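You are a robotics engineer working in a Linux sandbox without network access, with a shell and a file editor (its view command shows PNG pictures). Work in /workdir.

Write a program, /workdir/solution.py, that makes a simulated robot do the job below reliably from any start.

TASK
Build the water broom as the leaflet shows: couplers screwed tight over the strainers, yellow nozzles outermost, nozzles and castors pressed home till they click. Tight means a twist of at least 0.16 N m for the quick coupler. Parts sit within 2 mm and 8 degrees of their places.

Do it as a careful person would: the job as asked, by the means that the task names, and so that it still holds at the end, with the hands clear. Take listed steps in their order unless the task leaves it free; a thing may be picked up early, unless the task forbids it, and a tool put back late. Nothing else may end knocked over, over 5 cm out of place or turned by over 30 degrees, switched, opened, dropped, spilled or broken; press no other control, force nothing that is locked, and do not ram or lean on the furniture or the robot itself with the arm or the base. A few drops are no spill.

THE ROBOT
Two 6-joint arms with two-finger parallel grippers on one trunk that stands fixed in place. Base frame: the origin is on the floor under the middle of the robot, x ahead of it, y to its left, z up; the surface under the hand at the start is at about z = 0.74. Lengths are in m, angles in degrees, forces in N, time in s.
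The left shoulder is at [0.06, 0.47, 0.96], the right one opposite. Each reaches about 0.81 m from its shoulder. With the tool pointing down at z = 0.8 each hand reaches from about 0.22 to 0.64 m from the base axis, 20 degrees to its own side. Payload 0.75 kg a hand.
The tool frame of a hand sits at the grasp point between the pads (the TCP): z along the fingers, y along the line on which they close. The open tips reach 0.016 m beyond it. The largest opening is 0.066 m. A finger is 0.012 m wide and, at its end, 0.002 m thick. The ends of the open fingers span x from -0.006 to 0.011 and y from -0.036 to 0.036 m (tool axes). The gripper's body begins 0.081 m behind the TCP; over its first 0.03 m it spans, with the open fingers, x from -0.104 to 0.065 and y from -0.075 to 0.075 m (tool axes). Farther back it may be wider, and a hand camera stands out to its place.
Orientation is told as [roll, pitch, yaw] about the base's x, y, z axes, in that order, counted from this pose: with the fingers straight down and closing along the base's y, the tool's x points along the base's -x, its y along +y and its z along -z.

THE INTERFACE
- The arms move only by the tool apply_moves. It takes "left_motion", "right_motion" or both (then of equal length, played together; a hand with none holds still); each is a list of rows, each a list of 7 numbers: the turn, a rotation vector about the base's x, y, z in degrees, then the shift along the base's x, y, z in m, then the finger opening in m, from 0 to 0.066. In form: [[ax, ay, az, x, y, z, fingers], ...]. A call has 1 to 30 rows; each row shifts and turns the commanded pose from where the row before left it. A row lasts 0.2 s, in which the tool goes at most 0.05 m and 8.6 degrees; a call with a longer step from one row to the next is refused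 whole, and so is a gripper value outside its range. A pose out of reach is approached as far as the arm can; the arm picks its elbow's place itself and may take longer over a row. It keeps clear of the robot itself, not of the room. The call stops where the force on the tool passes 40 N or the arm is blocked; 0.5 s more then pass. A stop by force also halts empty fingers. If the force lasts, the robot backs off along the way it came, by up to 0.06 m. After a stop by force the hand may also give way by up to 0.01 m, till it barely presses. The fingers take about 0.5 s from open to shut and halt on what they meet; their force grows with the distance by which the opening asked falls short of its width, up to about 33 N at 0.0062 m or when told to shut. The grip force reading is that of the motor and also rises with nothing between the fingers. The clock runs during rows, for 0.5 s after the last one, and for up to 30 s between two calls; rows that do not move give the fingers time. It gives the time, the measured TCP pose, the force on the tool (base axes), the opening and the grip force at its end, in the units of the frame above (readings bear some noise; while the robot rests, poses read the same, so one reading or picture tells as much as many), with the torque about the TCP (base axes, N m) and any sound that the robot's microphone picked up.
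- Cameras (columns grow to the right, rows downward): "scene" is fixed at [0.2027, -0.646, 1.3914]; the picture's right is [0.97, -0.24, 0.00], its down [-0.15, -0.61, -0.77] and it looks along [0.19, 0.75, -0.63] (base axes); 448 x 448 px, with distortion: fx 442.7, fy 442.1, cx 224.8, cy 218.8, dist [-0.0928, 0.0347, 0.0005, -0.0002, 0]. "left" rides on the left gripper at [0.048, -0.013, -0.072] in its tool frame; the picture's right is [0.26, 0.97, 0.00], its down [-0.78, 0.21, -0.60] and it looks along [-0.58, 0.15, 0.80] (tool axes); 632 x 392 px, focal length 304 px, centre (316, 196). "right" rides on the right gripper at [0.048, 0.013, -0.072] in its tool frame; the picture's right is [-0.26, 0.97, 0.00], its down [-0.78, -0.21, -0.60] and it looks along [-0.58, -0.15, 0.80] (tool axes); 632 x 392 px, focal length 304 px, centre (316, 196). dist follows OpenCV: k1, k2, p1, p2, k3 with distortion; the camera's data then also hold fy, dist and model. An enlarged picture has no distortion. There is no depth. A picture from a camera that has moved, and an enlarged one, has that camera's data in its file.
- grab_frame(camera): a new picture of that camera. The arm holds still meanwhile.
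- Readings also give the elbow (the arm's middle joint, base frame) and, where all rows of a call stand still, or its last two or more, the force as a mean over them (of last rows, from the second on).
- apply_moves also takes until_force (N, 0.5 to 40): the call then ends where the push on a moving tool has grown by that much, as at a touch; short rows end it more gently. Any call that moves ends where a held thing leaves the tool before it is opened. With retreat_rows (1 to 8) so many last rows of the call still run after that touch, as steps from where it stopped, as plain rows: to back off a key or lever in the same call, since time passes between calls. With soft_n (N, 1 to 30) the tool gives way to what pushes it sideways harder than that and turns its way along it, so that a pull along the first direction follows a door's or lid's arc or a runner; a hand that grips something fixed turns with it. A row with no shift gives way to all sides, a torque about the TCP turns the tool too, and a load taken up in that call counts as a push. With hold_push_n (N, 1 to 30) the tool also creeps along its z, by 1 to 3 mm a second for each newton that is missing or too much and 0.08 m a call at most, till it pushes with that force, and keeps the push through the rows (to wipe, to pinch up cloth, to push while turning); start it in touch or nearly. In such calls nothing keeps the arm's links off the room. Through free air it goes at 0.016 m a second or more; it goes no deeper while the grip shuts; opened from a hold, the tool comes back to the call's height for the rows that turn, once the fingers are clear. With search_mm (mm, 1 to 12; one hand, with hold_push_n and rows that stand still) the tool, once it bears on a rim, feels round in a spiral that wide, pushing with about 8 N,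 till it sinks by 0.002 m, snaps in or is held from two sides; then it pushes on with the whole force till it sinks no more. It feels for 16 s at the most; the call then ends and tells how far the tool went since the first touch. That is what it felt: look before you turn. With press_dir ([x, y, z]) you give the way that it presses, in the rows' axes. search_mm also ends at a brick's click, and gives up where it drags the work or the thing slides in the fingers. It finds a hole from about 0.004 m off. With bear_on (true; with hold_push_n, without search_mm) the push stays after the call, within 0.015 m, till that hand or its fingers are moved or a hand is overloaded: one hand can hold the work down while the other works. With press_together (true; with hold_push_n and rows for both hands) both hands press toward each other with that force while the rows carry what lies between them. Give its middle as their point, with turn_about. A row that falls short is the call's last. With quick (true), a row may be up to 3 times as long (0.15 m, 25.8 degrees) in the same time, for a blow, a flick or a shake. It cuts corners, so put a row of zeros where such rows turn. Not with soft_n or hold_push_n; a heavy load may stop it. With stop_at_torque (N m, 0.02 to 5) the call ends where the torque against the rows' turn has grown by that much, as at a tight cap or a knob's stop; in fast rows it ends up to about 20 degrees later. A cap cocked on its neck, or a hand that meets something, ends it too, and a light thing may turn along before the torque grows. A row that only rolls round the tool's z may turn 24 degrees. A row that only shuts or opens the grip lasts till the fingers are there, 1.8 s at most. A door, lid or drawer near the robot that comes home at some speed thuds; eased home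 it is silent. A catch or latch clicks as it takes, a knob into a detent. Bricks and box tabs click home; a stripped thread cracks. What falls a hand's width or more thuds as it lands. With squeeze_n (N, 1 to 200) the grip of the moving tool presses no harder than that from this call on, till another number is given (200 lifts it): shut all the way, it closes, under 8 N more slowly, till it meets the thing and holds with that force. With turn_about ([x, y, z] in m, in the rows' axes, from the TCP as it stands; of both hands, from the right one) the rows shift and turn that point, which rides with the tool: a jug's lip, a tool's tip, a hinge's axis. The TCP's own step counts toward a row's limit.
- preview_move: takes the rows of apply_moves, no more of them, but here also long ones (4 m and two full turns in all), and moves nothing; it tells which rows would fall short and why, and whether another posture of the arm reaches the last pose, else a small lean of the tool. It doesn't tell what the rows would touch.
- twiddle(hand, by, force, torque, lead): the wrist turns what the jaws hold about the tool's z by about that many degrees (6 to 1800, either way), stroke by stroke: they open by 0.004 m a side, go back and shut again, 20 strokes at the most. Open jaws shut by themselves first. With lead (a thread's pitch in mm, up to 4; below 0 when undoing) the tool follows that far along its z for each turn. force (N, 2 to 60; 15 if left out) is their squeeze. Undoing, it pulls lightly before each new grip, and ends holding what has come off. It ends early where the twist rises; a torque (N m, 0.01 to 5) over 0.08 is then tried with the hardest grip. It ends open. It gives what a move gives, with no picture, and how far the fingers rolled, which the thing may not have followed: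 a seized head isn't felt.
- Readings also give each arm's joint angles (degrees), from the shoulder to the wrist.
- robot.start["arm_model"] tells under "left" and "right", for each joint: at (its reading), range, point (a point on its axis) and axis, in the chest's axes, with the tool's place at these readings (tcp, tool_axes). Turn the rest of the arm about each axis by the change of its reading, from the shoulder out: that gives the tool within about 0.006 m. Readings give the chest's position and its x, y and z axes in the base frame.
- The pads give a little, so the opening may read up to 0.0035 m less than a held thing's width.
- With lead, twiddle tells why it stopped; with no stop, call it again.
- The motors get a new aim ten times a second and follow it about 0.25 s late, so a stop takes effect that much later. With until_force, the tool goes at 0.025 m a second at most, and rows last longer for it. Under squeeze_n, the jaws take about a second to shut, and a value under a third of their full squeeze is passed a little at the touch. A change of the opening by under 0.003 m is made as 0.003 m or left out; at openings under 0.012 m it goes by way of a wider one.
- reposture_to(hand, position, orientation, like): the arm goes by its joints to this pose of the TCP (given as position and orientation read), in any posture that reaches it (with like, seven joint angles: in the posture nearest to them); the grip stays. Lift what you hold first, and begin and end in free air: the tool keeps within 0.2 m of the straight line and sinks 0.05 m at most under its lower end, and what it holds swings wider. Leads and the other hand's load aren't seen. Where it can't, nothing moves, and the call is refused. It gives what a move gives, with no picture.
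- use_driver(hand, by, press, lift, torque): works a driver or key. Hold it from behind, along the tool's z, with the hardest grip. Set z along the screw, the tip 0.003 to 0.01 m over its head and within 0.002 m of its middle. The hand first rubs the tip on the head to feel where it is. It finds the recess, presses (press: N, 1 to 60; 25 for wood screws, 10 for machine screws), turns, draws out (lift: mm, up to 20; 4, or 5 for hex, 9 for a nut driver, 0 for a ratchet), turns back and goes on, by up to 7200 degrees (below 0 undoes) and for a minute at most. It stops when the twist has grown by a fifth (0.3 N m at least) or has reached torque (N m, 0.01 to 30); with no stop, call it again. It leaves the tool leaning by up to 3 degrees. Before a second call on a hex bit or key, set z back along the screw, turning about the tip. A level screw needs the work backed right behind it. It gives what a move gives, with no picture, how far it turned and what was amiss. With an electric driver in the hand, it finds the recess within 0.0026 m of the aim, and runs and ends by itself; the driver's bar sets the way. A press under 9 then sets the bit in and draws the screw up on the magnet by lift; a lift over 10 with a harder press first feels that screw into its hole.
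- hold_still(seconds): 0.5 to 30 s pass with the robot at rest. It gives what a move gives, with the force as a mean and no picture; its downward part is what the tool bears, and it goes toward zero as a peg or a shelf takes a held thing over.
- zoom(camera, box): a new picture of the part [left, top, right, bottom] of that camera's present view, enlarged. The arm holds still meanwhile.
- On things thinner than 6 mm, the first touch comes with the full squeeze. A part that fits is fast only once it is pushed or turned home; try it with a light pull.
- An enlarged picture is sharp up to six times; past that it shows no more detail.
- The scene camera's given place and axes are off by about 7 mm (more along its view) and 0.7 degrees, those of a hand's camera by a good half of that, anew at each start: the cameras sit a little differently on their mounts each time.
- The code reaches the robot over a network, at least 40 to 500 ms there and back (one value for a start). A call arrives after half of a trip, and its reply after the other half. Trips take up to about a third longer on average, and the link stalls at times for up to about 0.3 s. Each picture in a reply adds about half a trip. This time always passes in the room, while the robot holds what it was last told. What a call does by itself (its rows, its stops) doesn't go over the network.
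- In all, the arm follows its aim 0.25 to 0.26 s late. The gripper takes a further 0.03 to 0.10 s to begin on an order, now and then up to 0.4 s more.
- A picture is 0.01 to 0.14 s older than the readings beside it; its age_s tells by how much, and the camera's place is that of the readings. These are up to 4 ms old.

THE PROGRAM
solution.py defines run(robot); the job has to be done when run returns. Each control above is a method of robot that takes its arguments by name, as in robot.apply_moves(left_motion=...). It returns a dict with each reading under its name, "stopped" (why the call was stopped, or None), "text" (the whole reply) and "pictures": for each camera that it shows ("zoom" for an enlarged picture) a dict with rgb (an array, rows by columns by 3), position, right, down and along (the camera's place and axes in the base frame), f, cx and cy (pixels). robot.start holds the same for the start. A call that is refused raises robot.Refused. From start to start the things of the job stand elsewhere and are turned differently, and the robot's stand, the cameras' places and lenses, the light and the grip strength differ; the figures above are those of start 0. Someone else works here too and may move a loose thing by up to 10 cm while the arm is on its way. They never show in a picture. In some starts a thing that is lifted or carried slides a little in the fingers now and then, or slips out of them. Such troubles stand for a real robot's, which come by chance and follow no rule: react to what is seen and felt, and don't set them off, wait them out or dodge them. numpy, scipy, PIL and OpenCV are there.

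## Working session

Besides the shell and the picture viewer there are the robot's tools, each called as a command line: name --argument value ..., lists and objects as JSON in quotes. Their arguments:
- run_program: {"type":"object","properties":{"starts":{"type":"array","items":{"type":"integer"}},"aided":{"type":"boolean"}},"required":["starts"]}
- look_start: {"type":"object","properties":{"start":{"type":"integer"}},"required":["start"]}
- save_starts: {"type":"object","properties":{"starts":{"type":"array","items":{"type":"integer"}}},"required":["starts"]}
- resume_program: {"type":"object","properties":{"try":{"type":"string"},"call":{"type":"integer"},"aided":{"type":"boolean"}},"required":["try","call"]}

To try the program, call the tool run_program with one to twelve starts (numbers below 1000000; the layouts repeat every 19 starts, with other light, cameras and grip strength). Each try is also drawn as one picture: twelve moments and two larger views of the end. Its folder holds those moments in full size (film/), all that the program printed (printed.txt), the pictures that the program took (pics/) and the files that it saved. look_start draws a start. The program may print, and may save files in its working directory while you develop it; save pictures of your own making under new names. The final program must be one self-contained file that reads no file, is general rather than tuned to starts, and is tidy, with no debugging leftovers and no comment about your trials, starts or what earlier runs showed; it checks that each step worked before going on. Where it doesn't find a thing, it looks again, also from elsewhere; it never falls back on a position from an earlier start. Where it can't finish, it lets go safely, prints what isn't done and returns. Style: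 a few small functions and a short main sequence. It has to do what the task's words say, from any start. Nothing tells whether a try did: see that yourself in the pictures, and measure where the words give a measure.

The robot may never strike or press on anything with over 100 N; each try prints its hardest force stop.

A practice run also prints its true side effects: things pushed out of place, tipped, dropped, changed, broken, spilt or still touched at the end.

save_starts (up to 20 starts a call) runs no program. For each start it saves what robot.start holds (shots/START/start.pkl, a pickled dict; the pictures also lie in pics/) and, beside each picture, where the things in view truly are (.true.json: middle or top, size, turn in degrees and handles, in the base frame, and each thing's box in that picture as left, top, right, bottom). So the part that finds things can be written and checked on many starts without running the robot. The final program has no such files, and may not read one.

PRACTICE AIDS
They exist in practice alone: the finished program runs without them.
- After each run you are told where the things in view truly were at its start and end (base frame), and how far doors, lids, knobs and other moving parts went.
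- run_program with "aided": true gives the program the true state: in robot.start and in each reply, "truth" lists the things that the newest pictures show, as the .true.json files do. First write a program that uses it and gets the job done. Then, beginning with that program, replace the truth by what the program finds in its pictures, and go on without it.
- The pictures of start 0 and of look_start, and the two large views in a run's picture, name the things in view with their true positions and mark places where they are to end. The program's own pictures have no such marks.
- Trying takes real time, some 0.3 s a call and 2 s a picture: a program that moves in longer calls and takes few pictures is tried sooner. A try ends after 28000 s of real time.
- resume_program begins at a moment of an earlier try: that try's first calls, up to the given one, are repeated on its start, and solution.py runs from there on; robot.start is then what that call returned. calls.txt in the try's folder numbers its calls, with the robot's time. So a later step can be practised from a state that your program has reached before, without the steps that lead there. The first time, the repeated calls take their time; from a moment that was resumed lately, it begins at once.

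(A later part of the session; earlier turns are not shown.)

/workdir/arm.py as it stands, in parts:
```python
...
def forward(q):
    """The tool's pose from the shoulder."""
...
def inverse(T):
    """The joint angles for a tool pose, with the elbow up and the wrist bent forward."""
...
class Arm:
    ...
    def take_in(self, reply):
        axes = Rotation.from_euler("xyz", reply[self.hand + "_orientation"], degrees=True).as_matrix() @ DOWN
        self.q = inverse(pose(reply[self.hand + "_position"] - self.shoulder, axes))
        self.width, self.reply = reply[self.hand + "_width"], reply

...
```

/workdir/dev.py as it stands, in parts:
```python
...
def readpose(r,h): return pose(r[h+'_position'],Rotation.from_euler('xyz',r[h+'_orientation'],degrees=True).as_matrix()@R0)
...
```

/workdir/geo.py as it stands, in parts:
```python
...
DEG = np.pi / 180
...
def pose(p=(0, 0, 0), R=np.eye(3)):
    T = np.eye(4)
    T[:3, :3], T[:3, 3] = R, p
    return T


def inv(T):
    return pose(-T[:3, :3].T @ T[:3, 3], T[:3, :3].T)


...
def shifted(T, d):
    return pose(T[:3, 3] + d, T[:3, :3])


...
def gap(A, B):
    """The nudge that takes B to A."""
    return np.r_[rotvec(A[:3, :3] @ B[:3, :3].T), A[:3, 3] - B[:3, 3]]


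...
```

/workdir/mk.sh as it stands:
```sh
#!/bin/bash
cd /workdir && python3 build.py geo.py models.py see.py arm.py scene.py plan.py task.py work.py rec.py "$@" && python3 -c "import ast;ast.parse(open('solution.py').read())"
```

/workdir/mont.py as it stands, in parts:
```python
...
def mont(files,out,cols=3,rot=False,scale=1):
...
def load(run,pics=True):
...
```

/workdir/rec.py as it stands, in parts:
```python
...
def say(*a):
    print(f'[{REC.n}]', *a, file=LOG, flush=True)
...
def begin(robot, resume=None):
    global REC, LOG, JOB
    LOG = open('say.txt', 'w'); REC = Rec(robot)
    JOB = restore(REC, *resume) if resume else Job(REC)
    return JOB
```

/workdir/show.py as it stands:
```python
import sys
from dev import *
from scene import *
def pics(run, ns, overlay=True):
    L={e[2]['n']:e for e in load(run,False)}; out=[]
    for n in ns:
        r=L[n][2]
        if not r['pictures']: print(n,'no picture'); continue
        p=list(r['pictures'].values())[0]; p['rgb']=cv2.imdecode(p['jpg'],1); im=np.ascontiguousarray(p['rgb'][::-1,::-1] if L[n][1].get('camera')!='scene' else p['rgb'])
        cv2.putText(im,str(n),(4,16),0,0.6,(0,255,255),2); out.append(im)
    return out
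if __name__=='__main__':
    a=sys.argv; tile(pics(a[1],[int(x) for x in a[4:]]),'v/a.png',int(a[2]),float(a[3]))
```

```bash
cd /workdir && cat > an8.py <<'E'
import sys
from dev import load,readpose
from arm import *
np.set_printoptions(linewidth=200,suppress=True,precision=2)
L=load('013_start4',False); r0=L[0][2]
def cam(p): return pose(p['position'],Rotation.from_matrix(np.c_[p['right'],p['down'],p['along']]).as_matrix())
M={h:inv(readpose(r0,h))@cam(r0['pictures'][h]) for h in('left','right')}
last=None; c=0
for n,k,r,dt in L[50:]:
    if n=='apply_moves': last=r; rows=list(k.values())[0]
    elif r['pictures']:
        h=k['camera']; sh=np.array([0.06,0.47*(1 if h=='left' else -1),0.96]); p=list(r['pictures'].values())[0]
        a,b=shifted(readpose(last,h),-sh),shifted(cam(p)@inv(M[h]),-sh)
        print(r['n'],n,len(rows),(inverse(b)-inverse(a))/DEG,gap(b,a)[3:]*1e3); c+=1
        if c>24: break
print(p['position'],p['right'],p.keys())
E
python3 an8.py; python3 - <<'E'
import sys; sys.path.insert(0,'/workdir')
import os; os.chdir('/workdir')
import mont
L=mont.load('015_start1',False)
print(L[14][2]['text']); print([e[2]['time'] for e in L[:20]])
E
```

```text
time: 32.2
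left_position: [0.5697, 0.0919, 0.8937]
left_orientation: [3.4, -34.9, -23.6]
left_force: [0.7, 0.6, 1.7]
left_mean force: [0.66, -0.04, 1.47]
left_torque: [0.02, 0.02, -0.03]
left_width: 0.066
left_finger_force: 0.1
left_joint angles: [40.6, 40.9, 0.0, 66.6, -19.7, 41.4, 29.3]
left_elbow: [0.243, 0.3129, 1.1481]
right_position: [0.3357, -0.1063, 0.9978]
right_orientation: [-1.0, 0.6, 0.4]
right_force: [-0.2, 1.0, 0.3]
right_mean force: [0.26, 0.27, -0.05]
right_torque: [0.01, 0.0, 0.02]
right_width: 0.066
right_finger_force: 0.1
right_joint angles: [52.9, 20.6, 0.0, 73.7, -0.1, 86.9, 52.5]
right_elbow: [0.157, -0.3411, 1.2198]
left joints allow a turn about the tool's z of: [200.0, -140.0]
chest position: [-0.0, 0.0001, 0.96]
chest axes: [[1.0, 0.0, 0.0], [0.0, 1.0, 0.0], [0.0, 0.0, 1.0]]
[0.0, 5.7, 6.8, 9.8, 10.8, 13.9, 14.9, 17.8, 18.8, 21.9, 22.9, 25.7, 26.8, 29.6, 32.2, 34.9, 37.5, 38.8, 42.2, 43.4]Traceback (most recent call last):
  File "/workdir/an8.py", line 13, in <module>
    a,b=shifted(readpose(last,h),-sh),shifted(cam(p)@inv(M[h]),-sh)
                ~~~~~~~~^^^^^^^^
  File "/workdir/dev.py", line 7, in readpose
    def readpose(r,h): return pose(r[h+'_position'],Rotation.from_euler('xyz',r[h+'_orientation'],degrees=True).as_matrix()@R0)
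                                   ~^^^^^^^^^^^^^^^
TypeError: 'NoneType' object is not subscriptable
```

```bash
cd /workdir && sed -i 's/    elif r\[.pictures.\]:/    elif r["pictures"] and last:/' an8.py && python3 an8.py; python3 - <<'E'
import sys; sys.path.insert(0,'/workdir')
import mont,numpy as np
L=mont.load('014_start1',False)
print(np.diff([e[2]['time'] for e in L[:40]]).round(1))
print([e[2]['right_joint angles'][5] for e in L[:40]])
print([e[2]['right_position'][2] for e in L[:20]])
E
```

```text
53 grab_frame 20 [-0.04  0.1  -0.04  0.06 -0.06 -0.05] [ 0.25 -0.12 -0.84]
54 zoom 20 [-0.04  0.08 -0.01  0.05  0.02 -0.04] [ 0.   -0.4  -0.91]
58 grab_frame 4 [-0.05  0.13 -0.1   0.12 -0.1  -0.14] [ 0.44  0.14 -0.79]
59 zoom 4 [-0.05  0.13 -0.1   0.12 -0.1  -0.14] [ 0.43  0.14 -0.79]
63 grab_frame 4 [-0.04  0.04  0.07  0.05 -0.25 -0.07] [ 0.33  0.12 -0.58]
64 zoom 4 [-0.04  0.03  0.07  0.06 -0.24 -0.07] [ 0.33  0.12 -0.48]
67 grab_frame 4 [-0.02  0.1  -0.03  0.05 -0.09 -0.08] [ 0.18  0.08 -0.77]
68 zoom 4 [-0.02  0.08 -0.03  0.05 -0.09 -0.07] [ 0.19  0.08 -0.67]
70 grab_frame 10 [-0.04  0.09 -0.05  0.15 -0.15 -0.15] [ 0.31  0.28 -0.6 ]
71 zoom 10 [-0.04  0.09 -0.05  0.16 -0.15 -0.15] [ 0.31  0.28 -0.6 ]
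74 grab_frame 8 [-0.02  0.    0.06  0.06 -0.23 -0.12] [ 0.25  0.3  -0.19]
75 zoom 8 [-0.03 -0.01  0.16  0.05 -0.34 -0.11] [ 0.16  0.25 -0.47]
77 grab_frame 23 [-0.1   0.26 -0.27  0.    0.19 -0.05] [ 0.85  0.53 -0.65]
78 zoom 23 [-0.12  0.25 -0.25  0.03  0.19 -0.08] [ 0.86  0.43 -0.64]
83 grab_frame 4 [-0.15  0.19 -0.11  0.27  0.18 -0.43] [ 0.65 -0.1  -0.78]
84 zoom 4 [-0.14  0.18 -0.1   0.26  0.17 -0.43] [ 0.53 -0.1  -0.79]
86 grab_frame 18 [-0.1   0.16 -0.16  0.23  0.03 -0.22] [ 0.79  0.15 -0.49]
87 zoom 18 [-0.1   0.15 -0.16  0.23  0.04 -0.2 ] [ 0.8   0.14 -0.38]
91 grab_frame 4 [-0.03  0.17 -0.21  0.08  0.06 -0.04] [ 0.44  0.2  -0.59]
92 zoom 4 [-0.03  0.16 -0.19  0.04  0.05  0.01] [ 0.47  0.07 -0.62]
96 grab_frame 4 [-0.08  0.18 -0.18  0.28  0.12 -0.28] [ 0.32 -0.05 -0.82]
97 zoom 4 [-0.08  0.19 -0.2   0.27  0.12 -0.27] [ 0.32  0.05 -0.81]
99 grab_frame 4 [-0.05  0.27 -0.34  0.37 -0.12 -0.28] [ 1.05  0.96 -0.34]
100 zoom 4 [-0.06  0.21 -0.24  0.47 -0.27 -0.35] [1.24 1.1  0.05]
104 grab_frame 10 [-0.06  0.15 -0.19  0.13  0.13 -0.11] [ 0.34 -0.13 -0.57]
[ 0.51 -0.1   0.84] [-0.76  0.63  0.18] dict_keys(['position', 'right', 'down', 'along', 'f', 'cx', 'cy', 'age_s', 'rgb', 'jpg'])
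[5.8 0.8 0.8 0.8 0.9 0.8 0.9 0.8 0.8 1.  0.9 0.9 1.1 0.8 0.9 0.9 0.8 0.8
 1.  0.9 0.8 0.9 0.8 0.9 0.8 0.8 0.9 0.8 0.8 1.  0.8 0.8 0.9 0.8 0.8 0.9
 0.8 0.8 0.9]
[87.1, 87.0, 87.0, 87.0, 87.0, 87.0, 87.0, 87.0, 87.0, 87.0, 86.9, 86.9, 86.9, 86.9, 86.9, 86.9, 86.9, 86.9, 86.9, 86.9, 86.9, 86.9, 86.9, 86.9, 86.9, 86.9, 86.9, 86.9, 86.9, 86.9, 86.9, 86.9, 86.9, 86.9, 86.9, 86.9, 86.9, 86.9, 86.9, 86.9]
[0.998, 0.9979, 0.9979, 0.9979, 0.9978, 0.9978, 0.9978, 0.9978, 0.9978, 0.9978, 0.9978, 0.9978, 0.9978, 0.9978, 0.9978, 0.9978, 0.9978, 0.9978, 0.9978, 0.9978]
```

```bash
cd /workdir && cat > e5.py <<'E'
def run(robot):
    job = begin(robot); arm = job.arms[0]; rng = np.random.default_rng(1); out = []
    cmd = [forward(arm.q)]
    def send(qs, tag, **kw):
        rows = []
        for q in qs:
            g = gap(forward(q), cmd[0]); cmd[0] = forward(q)
            n = int(np.linalg.norm(g[3:]) / 0.049) + 1; g = g / n; rows += [[*(g[:3] / DEG).tolist(), *g[3:].tolist(), 0.066]] * n
        arm.take_in(REC.apply_moves(left_motion=rows, **kw)); r = arm.reply
        say(tag, np.delete(r['left_joint angles'], 2) * [-1, 1, 1, -1, 1, -1], np.array2string((arm.q - qs[-1]) / DEG, precision=2), gap(forward(arm.q), cmd[0])[3:] * 1e3, r['time'])
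    q = np.array([-41, 52, 55, 20, 42, -30]) * DEG
    send(np.linspace(arm.q, q, 25)[1:], 'go'); send([q] * 15, 'wait')
    for j, step, n in ((4, 0.1, 14), (4, -0.02, 8), (1, 0.15, 10), (2, 0.1, 10), (0, 0.1, 8), (3, 0.1, 8)):
        for k in range(n):
            q = q + np.eye(6)[j] * step * DEG; send([q], f'j{j} {step}')
    for k in range(8):
        q1 = q + 0.1 * DEG; send(np.linspace(q, q1, 11)[1:], 'slow all'); q = q1
E
./mk.sh e5.py
```

```text
(no output)
```

run_program --starts '[1]'

```text
start 1: the program ran to its end; ended at 80 s after 68 calls; force stops 0; side effects: none; picture: runs/016_start1/film.png
truly, at the start (base frame, m): jet strainer middle [0.36, 0.205, 0.75], turned 150.0 degrees; jet strainer middle [0.507, 0.128, 0.75], turned -9.0 degrees; jet strainer middle [0.303, 0.098, 0.75], turned -129.0 degrees; jet strainer middle [0.487, -0.025, 0.75], turned 104.0 degrees; height spacer middle [0.296, 0.306, 0.747], turned 7.0 degrees; height spacer middle [0.354, -0.116, 0.747], turned 57.0 degrees; quick coupler middle [0.512, 0.351, 0.753], turned -46.0 degrees; quick coupler middle [0.49, 0.181, 0.753], turned 132.0 degrees; quick coupler middle [0.389, 0.024, 0.77], turned -136.0 degrees; quick coupler middle [0.523, -0.153, 0.753], turned -58.0 degrees; yellow nozzle middle [0.289, 0.256, 0.75], turned 89.0 degrees; green nozzle middle [0.507, 0.427, 0.75], turned 141.0 degrees; green nozzle middle [0.318, 0.045, 0.75], turned 75.0 degrees; yellow nozzle middle [0.479, -0.087, 0.75], turned 130.0 degrees; swivel castor middle [0.427, 0.203, 0.769], turned 65.0 degrees; swivel castor middle [0.418, 0.108, 0.76], turned -6.0 degrees
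truly, at the end (base frame, m): jet strainer middle [0.36, 0.205, 0.75], turned 150.0 degrees; jet strainer middle [0.507, 0.128, 0.75], turned -9.0 degrees; jet strainer middle [0.303, 0.098, 0.75], turned -129.0 degrees; jet strainer middle [0.487, -0.025, 0.75], turned 104.0 degrees; height spacer middle [0.296, 0.306, 0.747], turned 7.0 degrees; height spacer middle [0.354, -0.116, 0.747], turned 57.0 degrees; quick coupler middle [0.512, 0.351, 0.753], turned -46.0 degrees; quick coupler middle [0.49, 0.181, 0.753], turned 132.0 degrees; quick coupler middle [0.389, 0.024, 0.77], turned -136.0 degrees; quick coupler middle [0.523, -0.153, 0.753], turned -58.0 degrees; yellow nozzle middle [0.289, 0.256, 0.75], turned 89.0 degrees; green nozzle middle [0.507, 0.427, 0.75], turned 141.0 degrees; green nozzle middle [0.318, 0.045, 0.75], turned 75.0 degrees; yellow nozzle middle [0.479, -0.087, 0.75], turned 130.0 degrees; swivel castor middle [0.427, 0.203, 0.769], turned 65.0 degrees; swivel castor middle [0.418, 0.108, 0.76], turned -6.0 degrees
```

```bash
cd /workdir && cat runs/016_start1/say.txt
```

```text
[1] go [-40.5  40.6  67.6  19.3  41.6 -29.4] [ 0.51 -0.16  1.43 -0.65 -0.47  0.54] [-1.6  6.3 -7.7] 5.8
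[2] wait [-40.6  40.6  67.6  19.5  41.3 -29.4] [ 0.45 -0.24  1.57 -0.43 -0.91  0.45] [-1.3  5.3 -6.8] 9.5
[3] j4 0.1 [-40.6  40.6  67.6  19.5  41.3 -29.4] [ 0.44 -0.22  1.55 -0.42 -1.01  0.44] [-1.1  5.  -6.7] 10.3
[4] j4 0.1 [-40.6  40.6  67.6  19.5  41.3 -29.4] [ 0.43 -0.21  1.52 -0.42 -1.09  0.44] [-1.   4.6 -6.6] 11.1
[5] j4 0.1 [-40.6  40.6  67.6  19.5  41.3 -29.4] [ 0.42 -0.2   1.5  -0.42 -1.18  0.43] [-0.8  4.3 -6.4] 12.0
[6] j4 0.1 [-40.6  40.7  67.5  19.5  41.5 -29.4] [ 0.41 -0.14  1.41 -0.31 -0.97  0.35] [-0.8  4.6 -6.7] 12.9
[7] j4 0.1 [-40.6  40.7  67.5  19.5  41.9 -29.4] [ 0.41 -0.1   1.34 -0.41 -0.74  0.46] [-1.2  4.9 -7.1] 13.7
[8] j4 0.1 [-40.6  40.7  67.5  19.5  41.8 -29.4] [ 0.41 -0.08  1.28 -0.43 -0.8   0.48] [-0.9  4.6 -6.8] 14.6
[9] j4 0.1 [-40.6  40.7  67.5  19.5  41.8 -29.4] [ 0.4  -0.09  1.32 -0.41 -0.92  0.45] [-0.8  4.3 -6.8] 15.4
[10] j4 0.1 [-40.6  40.7  67.5  19.5  41.8 -29.4] [ 0.4  -0.07  1.3  -0.4  -1.02  0.44] [-0.7  4.  -6.7] 16.2
[11] j4 0.1 [-40.6  40.7  67.5  19.6  41.8 -29.4] [ 0.42 -0.09  1.33 -0.48 -1.17  0.6 ] [-0.5  3.7 -6.6] 17.1
[12] j4 0.1 [-40.6  40.7  67.6  19.6  42.2 -29.5] [ 0.36 -0.1   1.49 -0.22 -0.87  0.26] [-1.5  4.8 -7.8] 17.9
[13] j4 0.1 [-40.6  40.7  67.6  19.6  42.3 -29.5] [ 0.37 -0.08  1.43 -0.32 -0.84  0.36] [-1.5  4.7 -7.6] 18.8
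[14] j4 0.1 [-40.6  40.7  67.6  19.6  42.3 -29.5] [ 0.36 -0.07  1.4  -0.32 -0.92  0.36] [-1.3  4.3 -7.5] 19.6
[15] j4 0.1 [-40.6  40.7  67.6  19.6  42.1 -29.5] [ 0.38 -0.12  1.55 -0.35 -1.38  0.44] [-0.9  3.7 -7.2] 20.5
[16] j4 0.1 [-40.6  40.7  67.7  19.6  42.1 -29.5] [ 0.38 -0.09  1.47 -0.44 -1.34  0.53] [-0.9  3.4 -7.2] 21.3
[17] j4 -0.02 [-40.6  40.7  67.7  19.6  42.1 -29.5] [ 0.39 -0.09  1.5  -0.44 -1.35  0.53] [-0.9  3.5 -7.3] 22.1
[18] j4 -0.02 [-40.6  40.7  67.7  19.6  42.1 -29.5] [ 0.34 -0.07  1.5  -0.27 -1.29  0.36] [-1.   3.6 -7.5] 23.0
[19] j4 -0.02 [-40.6  40.7  67.7  19.7  42.1 -29.5] [ 0.34 -0.08  1.53 -0.25 -1.29  0.34] [-1.2  3.7 -7.7] 23.8
[20] j4 -0.02 [-40.6  40.7  67.7  19.7  42.1 -29.5] [ 0.34 -0.07  1.54 -0.25 -1.29  0.33] [-1.2  3.7 -7.8] 24.7
[21] j4 -0.02 [-40.6  40.7  67.8  19.7  42.1 -29.5] [ 0.35 -0.1   1.64 -0.23 -1.33  0.31] [-1.3  4.  -8. ] 25.5
[22] j4 -0.02 [-40.7  40.7  67.8  19.7  42.1 -29.5] [ 0.36 -0.08  1.58 -0.32 -1.19  0.4 ] [-1.5  4.1 -8.1] 26.3
[23] j4 -0.02 [-40.7  40.7  67.8  19.7  42.1 -29.5] [ 0.35 -0.07  1.55 -0.32 -1.16  0.4 ] [-1.5  4.1 -8.2] 27.1
[24] j4 -0.02 [-40.7  40.7  67.7  19.7  42.1 -29.5] [ 0.35 -0.07  1.55 -0.32 -1.14  0.4 ] [-1.5  4.1 -8.2] 28.0
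[25] j1 0.15 [-40.7  40.7  67.9  19.8  42.  -29.7] [ 0.36 -0.26  1.75 -0.19 -1.38  0.27] [-1.4  4.2 -7. ] 28.8
[26] j1 0.15 [-40.7  40.7  67.8  19.8  42.6 -29.7] [ 0.32 -0.35  1.69 -0.17 -0.66  0.18] [-2.5  5.6 -6.6] 29.6
[27] j1 0.15 [-40.7  40.7  67.8  19.9  42.4 -29.8] [ 0.33 -0.5   1.68 -0.09 -0.86  0.19] [-1.8  5.1 -4.6] 30.5
[28] j1 0.15 [-40.7  40.9  67.8  20.   42.3 -29.8] [ 0.32 -0.51  1.62 -0.05 -0.93  0.14] [-1.5  4.6 -3.9] 31.3
[29] j1 0.15 [-40.7  41.1  67.8  20.   42.5 -29.9] [ 0.29 -0.46  1.63  0.08 -0.76 -0.01] [-1.9  5.1 -4.7] 32.1
[30] j1 0.15 [-40.7  41.3  67.8  20.   42.5 -29.8] [ 0.32 -0.36  1.62 -0.06 -0.85  0.17] [-1.8  5.  -5.6] 33.0
[31] j1 0.15 [-40.7  41.4  67.8  20.   42.2 -29.8] [ 0.31 -0.43  1.63  0.   -1.15  0.08] [-1.3  4.2 -4.4] 33.8
[32] j1 0.15 [-40.7  41.5  67.8  19.9  42.2 -29.8] [ 0.28 -0.57  1.7   0.05 -1.23  0.  ] [-1.3  3.9 -3.2] 34.6
[33] j1 0.15 [-40.7  41.5  67.8  19.9  42.2 -29.8] [ 0.29 -0.6   1.63 -0.01 -1.19  0.05] [-1.1  3.8 -2.5] 35.5
[34] j1 0.15 [-40.7  41.6  67.8  19.9  41.9 -29.8] [ 0.3  -0.66  1.67 -0.09 -1.49  0.16] [-0.8  3.1 -1.8] 36.3
[35] j2 0.1 [-40.7  41.8  67.8  20.2  42.4 -29.9] [ 0.27 -0.47  1.51  0.24 -0.81 -0.01] [-1.2  4.8 -3.5] 37.2
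[36] j2 0.1 [-40.7  41.9  67.8  20.2  42.1 -29.9] [ 0.27 -0.38  1.4   0.17 -1.16  0.01] [-0.5  3.5 -3.3] 38.1
[37] j2 0.1 [-40.7  41.9  67.8  20.2  42.  -29.9] [ 0.25 -0.37  1.32  0.2  -1.3   0.04] [-0.   2.8 -2.7] 38.9
[38] j2 0.1 [-40.7  41.9  67.9  20.2  42.  -29.9] [ 0.25 -0.37  1.29  0.22 -1.36  0.01] [ 0.2  2.5 -2.3] 39.8
[39] j2 0.1 [-40.7  42.1  67.9  19.8  42.7 -29.9] [ 0.28 -0.13  1.18 -0.26 -0.63  0.16] [-1.5  3.9 -5.6] 40.7
[40] j2 0.1 [-40.7  42.1  67.9  19.8  42.7 -29.7] [ 0.26 -0.1   1.05 -0.18 -0.6   0.17] [-1.2  3.5 -5.1] 41.5
[41] j2 0.1 [-40.7  42.1  67.9  19.8  42.5 -29.7] [ 0.27 -0.2   1.11 -0.21 -0.91  0.25] [-0.7  2.8 -3.9] 42.4
[42] j2 0.1 [-40.8  42.1  68.   19.8  42.3 -29.7] [ 0.24 -0.17  0.96 -0.12 -0.98  0.16] [-0.2  2.1 -3.1] 43.2
[43] j2 0.1 [-40.8  42.1  68.3  20.   42.1 -29.7] [ 0.21 -0.19  1.24  0.09 -1.18  0.08] [-0.6  2.5 -4.3] 44.1
[44] j2 0.1 [-40.8  42.1  68.3  20.   42.  -29.7] [ 0.21 -0.23  1.27  0.14 -1.39  0.1 ] [-0.3  2.1 -3.7] 44.9
[45] j0 0.1 [-40.8  42.1  68.4  20.1  42.  -29.7] [ 0.12 -0.22  1.29  0.21 -1.41  0.13] [-0.8  1.4 -3.9] 45.7
[46] j0 0.1 [-40.8  42.1  68.4  20.1  42.  -29.7] [ 0.01 -0.22  1.33  0.23 -1.43  0.1 ] [-1.6  0.6 -4. ] 46.5
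[47] j0 0.1 [-40.8  42.1  68.4  20.1  42.  -29.7] [-0.04 -0.12  1.2   0.11 -1.33  0.24] [-1.9 -0.1 -4.5] 47.4
[48] j0 0.1 [-40.8  42.1  68.8  20.1  41.9 -29.8] [-0.15 -0.18  1.71  0.14 -1.48  0.21] [-4.2  0.1 -7. ] 48.2
[49] j0 0.1 [-40.8  42.1  68.8  20.2  42.5 -29.8] [-0.28 -0.16  1.74  0.25 -0.9   0.06] [-5.9  0.8 -8.1] 49.0
[50] j0 0.1 [-40.8  42.2  68.8  20.2  42.5 -29.8] [-0.37 -0.15  1.71  0.24 -0.89  0.08] [-6.5 -0.1 -8.1] 49.9
[51] j0 0.1 [-40.8  42.2  68.8  20.2  42.5 -29.8] [-0.46 -0.17  1.73  0.24 -0.89  0.09] [-7.1 -0.8 -8. ] 50.7
[52] j0 0.1 [-40.6  42.2  68.8  20.1  42.2 -29.8] [-0.38 -0.16  1.64  0.18 -1.17  0.11] [-5.8 -1.2 -7.2] 51.6
[53] j3 0.1 [-40.5  42.2  68.8  20.   42.2 -29.8] [-0.3  -0.11  1.55 -0.06 -1.05  0.12] [-5.7 -0.9 -7.5] 52.4
[54] j3 0.1 [-40.4  42.2  68.8  19.9  42.2 -29.8] [-0.19 -0.15  1.66 -0.27 -1.17  0.2 ] [-5.5 -0.2 -7.8] 53.2
[55] j3 0.1 [-40.4  42.2  68.8  20.1  42.2 -29.8] [-0.18 -0.16  1.7  -0.15 -1.26  0.2 ] [-5.2 -0.1 -7.8] 54.1
[56] j3 0.1 [-40.4  42.2  68.8  20.2  42.1 -29.8] [-0.21 -0.05  1.56 -0.12 -1.16  0.09] [-5.1 -0.3 -8. ] 54.9
[57] j3 0.1 [-40.4  42.2  68.8  20.2  42.  -29.8] [-0.18 -0.07  1.57 -0.3  -1.31  0.17] [-5.  -0.7 -7.9] 55.7
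[58] j3 0.1 [-40.3  42.2  68.8  20.4  42.  -29.8] [-0.07 -0.1   1.59 -0.14 -1.22  0.15] [-4.2  0.8 -7.7] 56.6
[59] j3 0.1 [-40.3  42.2  68.8  20.5  42.3 -29.8] [-0.02 -0.12  1.65 -0.13 -1.11  0.2 ] [-4.3  1.6 -8. ] 57.4
[60] j3 0.1 [-40.2  42.2  68.8  20.6  42.3 -29.8] [-0.01 -0.12  1.65 -0.24 -1.11  0.22] [-4.4  1.6 -8.1] 58.4
[61] slow all [-40.2  42.2  68.9  20.6  41.9 -29.8] [-0.09 -0.22  1.72 -0.27 -1.6   0.02] [-4.2 -0.4 -6.8] 61.0
[62] slow all [-40.2  42.2  69.2  21.1  41.8 -29.8] [-0.19 -0.28  1.84  0.14 -1.73 -0.08] [-4.4 -0.7 -6.4] 63.6
[63] slow all [-40.   42.2  69.7  20.9  41.9 -29.5] [-0.13 -0.35  2.13 -0.21 -1.6   0.2 ] [-5.8  0.5 -8. ] 66.3
[64] slow all [-39.8  42.2  69.8  21.2  41.6 -29.4] [-0.03 -0.51  2.32  0.02 -2.1   0.02] [-4.5  0.8 -6.7] 68.9
[65] slow all [-39.8  42.2  70.1  21.2  41.9 -29.5] [-0.08 -0.63  2.52 -0.03 -2.03 -0.09] [-5.6  1.  -6.8] 71.6
[66] slow all [-39.6  42.2  70.5  21.4  41.5 -29.3] [-0.05 -0.73  2.83  0.05 -2.56 -0.05] [-5.4  0.9 -6.9] 74.2
[67] slow all [-39.6  42.2  70.7  21.9  41.4 -29.7] [-0.07 -0.77  2.88  0.44 -2.59 -0.49] [-5.   1.2 -6.4] 76.9
[68] slow all [-39.5  42.2  70.7  21.8  41.9 -29.3] [-0.14 -0.87  2.8   0.24 -2.21 -0.26] [-6.   1.  -5.5] 79.5
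```

```bash
cd /workdir && tail -22 runs/013_start4/say.txt | cut -c1-180; python3 show.py 013_start4 2 0.9 204 205
```

```text
[177]   relocate True 0.77 606 1 [-0.2  0.5 -0.3  0.9  1.  -1.7] score 0.27 195 [-1.1 -1.3 -0.  -3.2  2.8 -4. ]
[177]   recognise 0 False
[177] final [ 0.  84.3 33.8] [0. 0.]
[177] checkpoint s84
[177] move coupler [-249.  -144.6   12.2] right tilt 46.0 direct True merit 2.752432892592397
[181]   relocate True 0.8 147 1 [-0.   0.1  0.   0.9 -1.7  1.5] score 1.03 402 [ 1.6  0.3  0.3  0.  -0.7 -0.3]
[182]   approach miss [ 0.3 -0.2  0.1  1.6  2.5  1.2]
[183]   settled miss [-0.1 -0.2 -0.4 -0.1 -0.9 -0.3]
[184]   width 24.8 want 25.7
[187]   inhand 0.77 386 [ 0.9  0.   1.8  0.2  0.6 -1.1] bench True 0.87 194 1 [-0.3  0.1 -0.3 -1.1  0.9  1.2]
[190]   inhand 0.76 369 [-0.1 -0.  -0.1 -0.1  0.   0. ] bench False 0.56 534 12 [-0.  -0.7  0.1  1.1  0.8 -1.4]
[190]   refine 0.56 534 [0. 0. 0. 0. 0. 0.] part at [-1.9 25.4 49.3] axis [0.5 1.1]
[193]   aligned [-0.4 -0.2  0.7  0.5 -1.2 -0.7]
[195]   inhand 0.77 359 [ 0.  -0.  -0.1  0.  -0.  -0.1] bench False 0.56 515 12 [-0.2 -0.3 -0.2  0.6  0.5 -0.8]
[195]   refine 0.56 515 [0. 0. 0. 0. 0. 0.] part at [-0.  29.8 57. ] axis [ 0.2 -0.5]
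[198]   aligned [ 0.   0.2  0.3 -1.2 -0.9 -3.3]
[200]   inhand 0.78 357 [ 0.1  0.   0.1 -0.  -0.1  0.1] bench True 0.63 453 12 [-0.2 -0.1 -0.2  0.9  0.8 -1.2]
[200]   refine 0.54 915 [-0.  -0.1 -0.2 -0.7  0.4  0.1] part at [ 2.7 30.5 59.2] axis [-0.6  0.1]
[203]   aligned [ 0.8 -0.6  0.6  0.8  0.1  0.6]
[205]   inhand 0.77 360 [ 0.1 -0.1 -0.1 -0.  -0.  -0.1] bench False 0.56 528 12 [ 0.2 -0.4  0.4  0.7 -0.4 -0.6]
[205]   refine 0.56 528 [0. 0. 0. 0. 0. 0.] part at [-0.5 27.7 55.9] axis [0.5 0.7]
[205] checkpoint c
```

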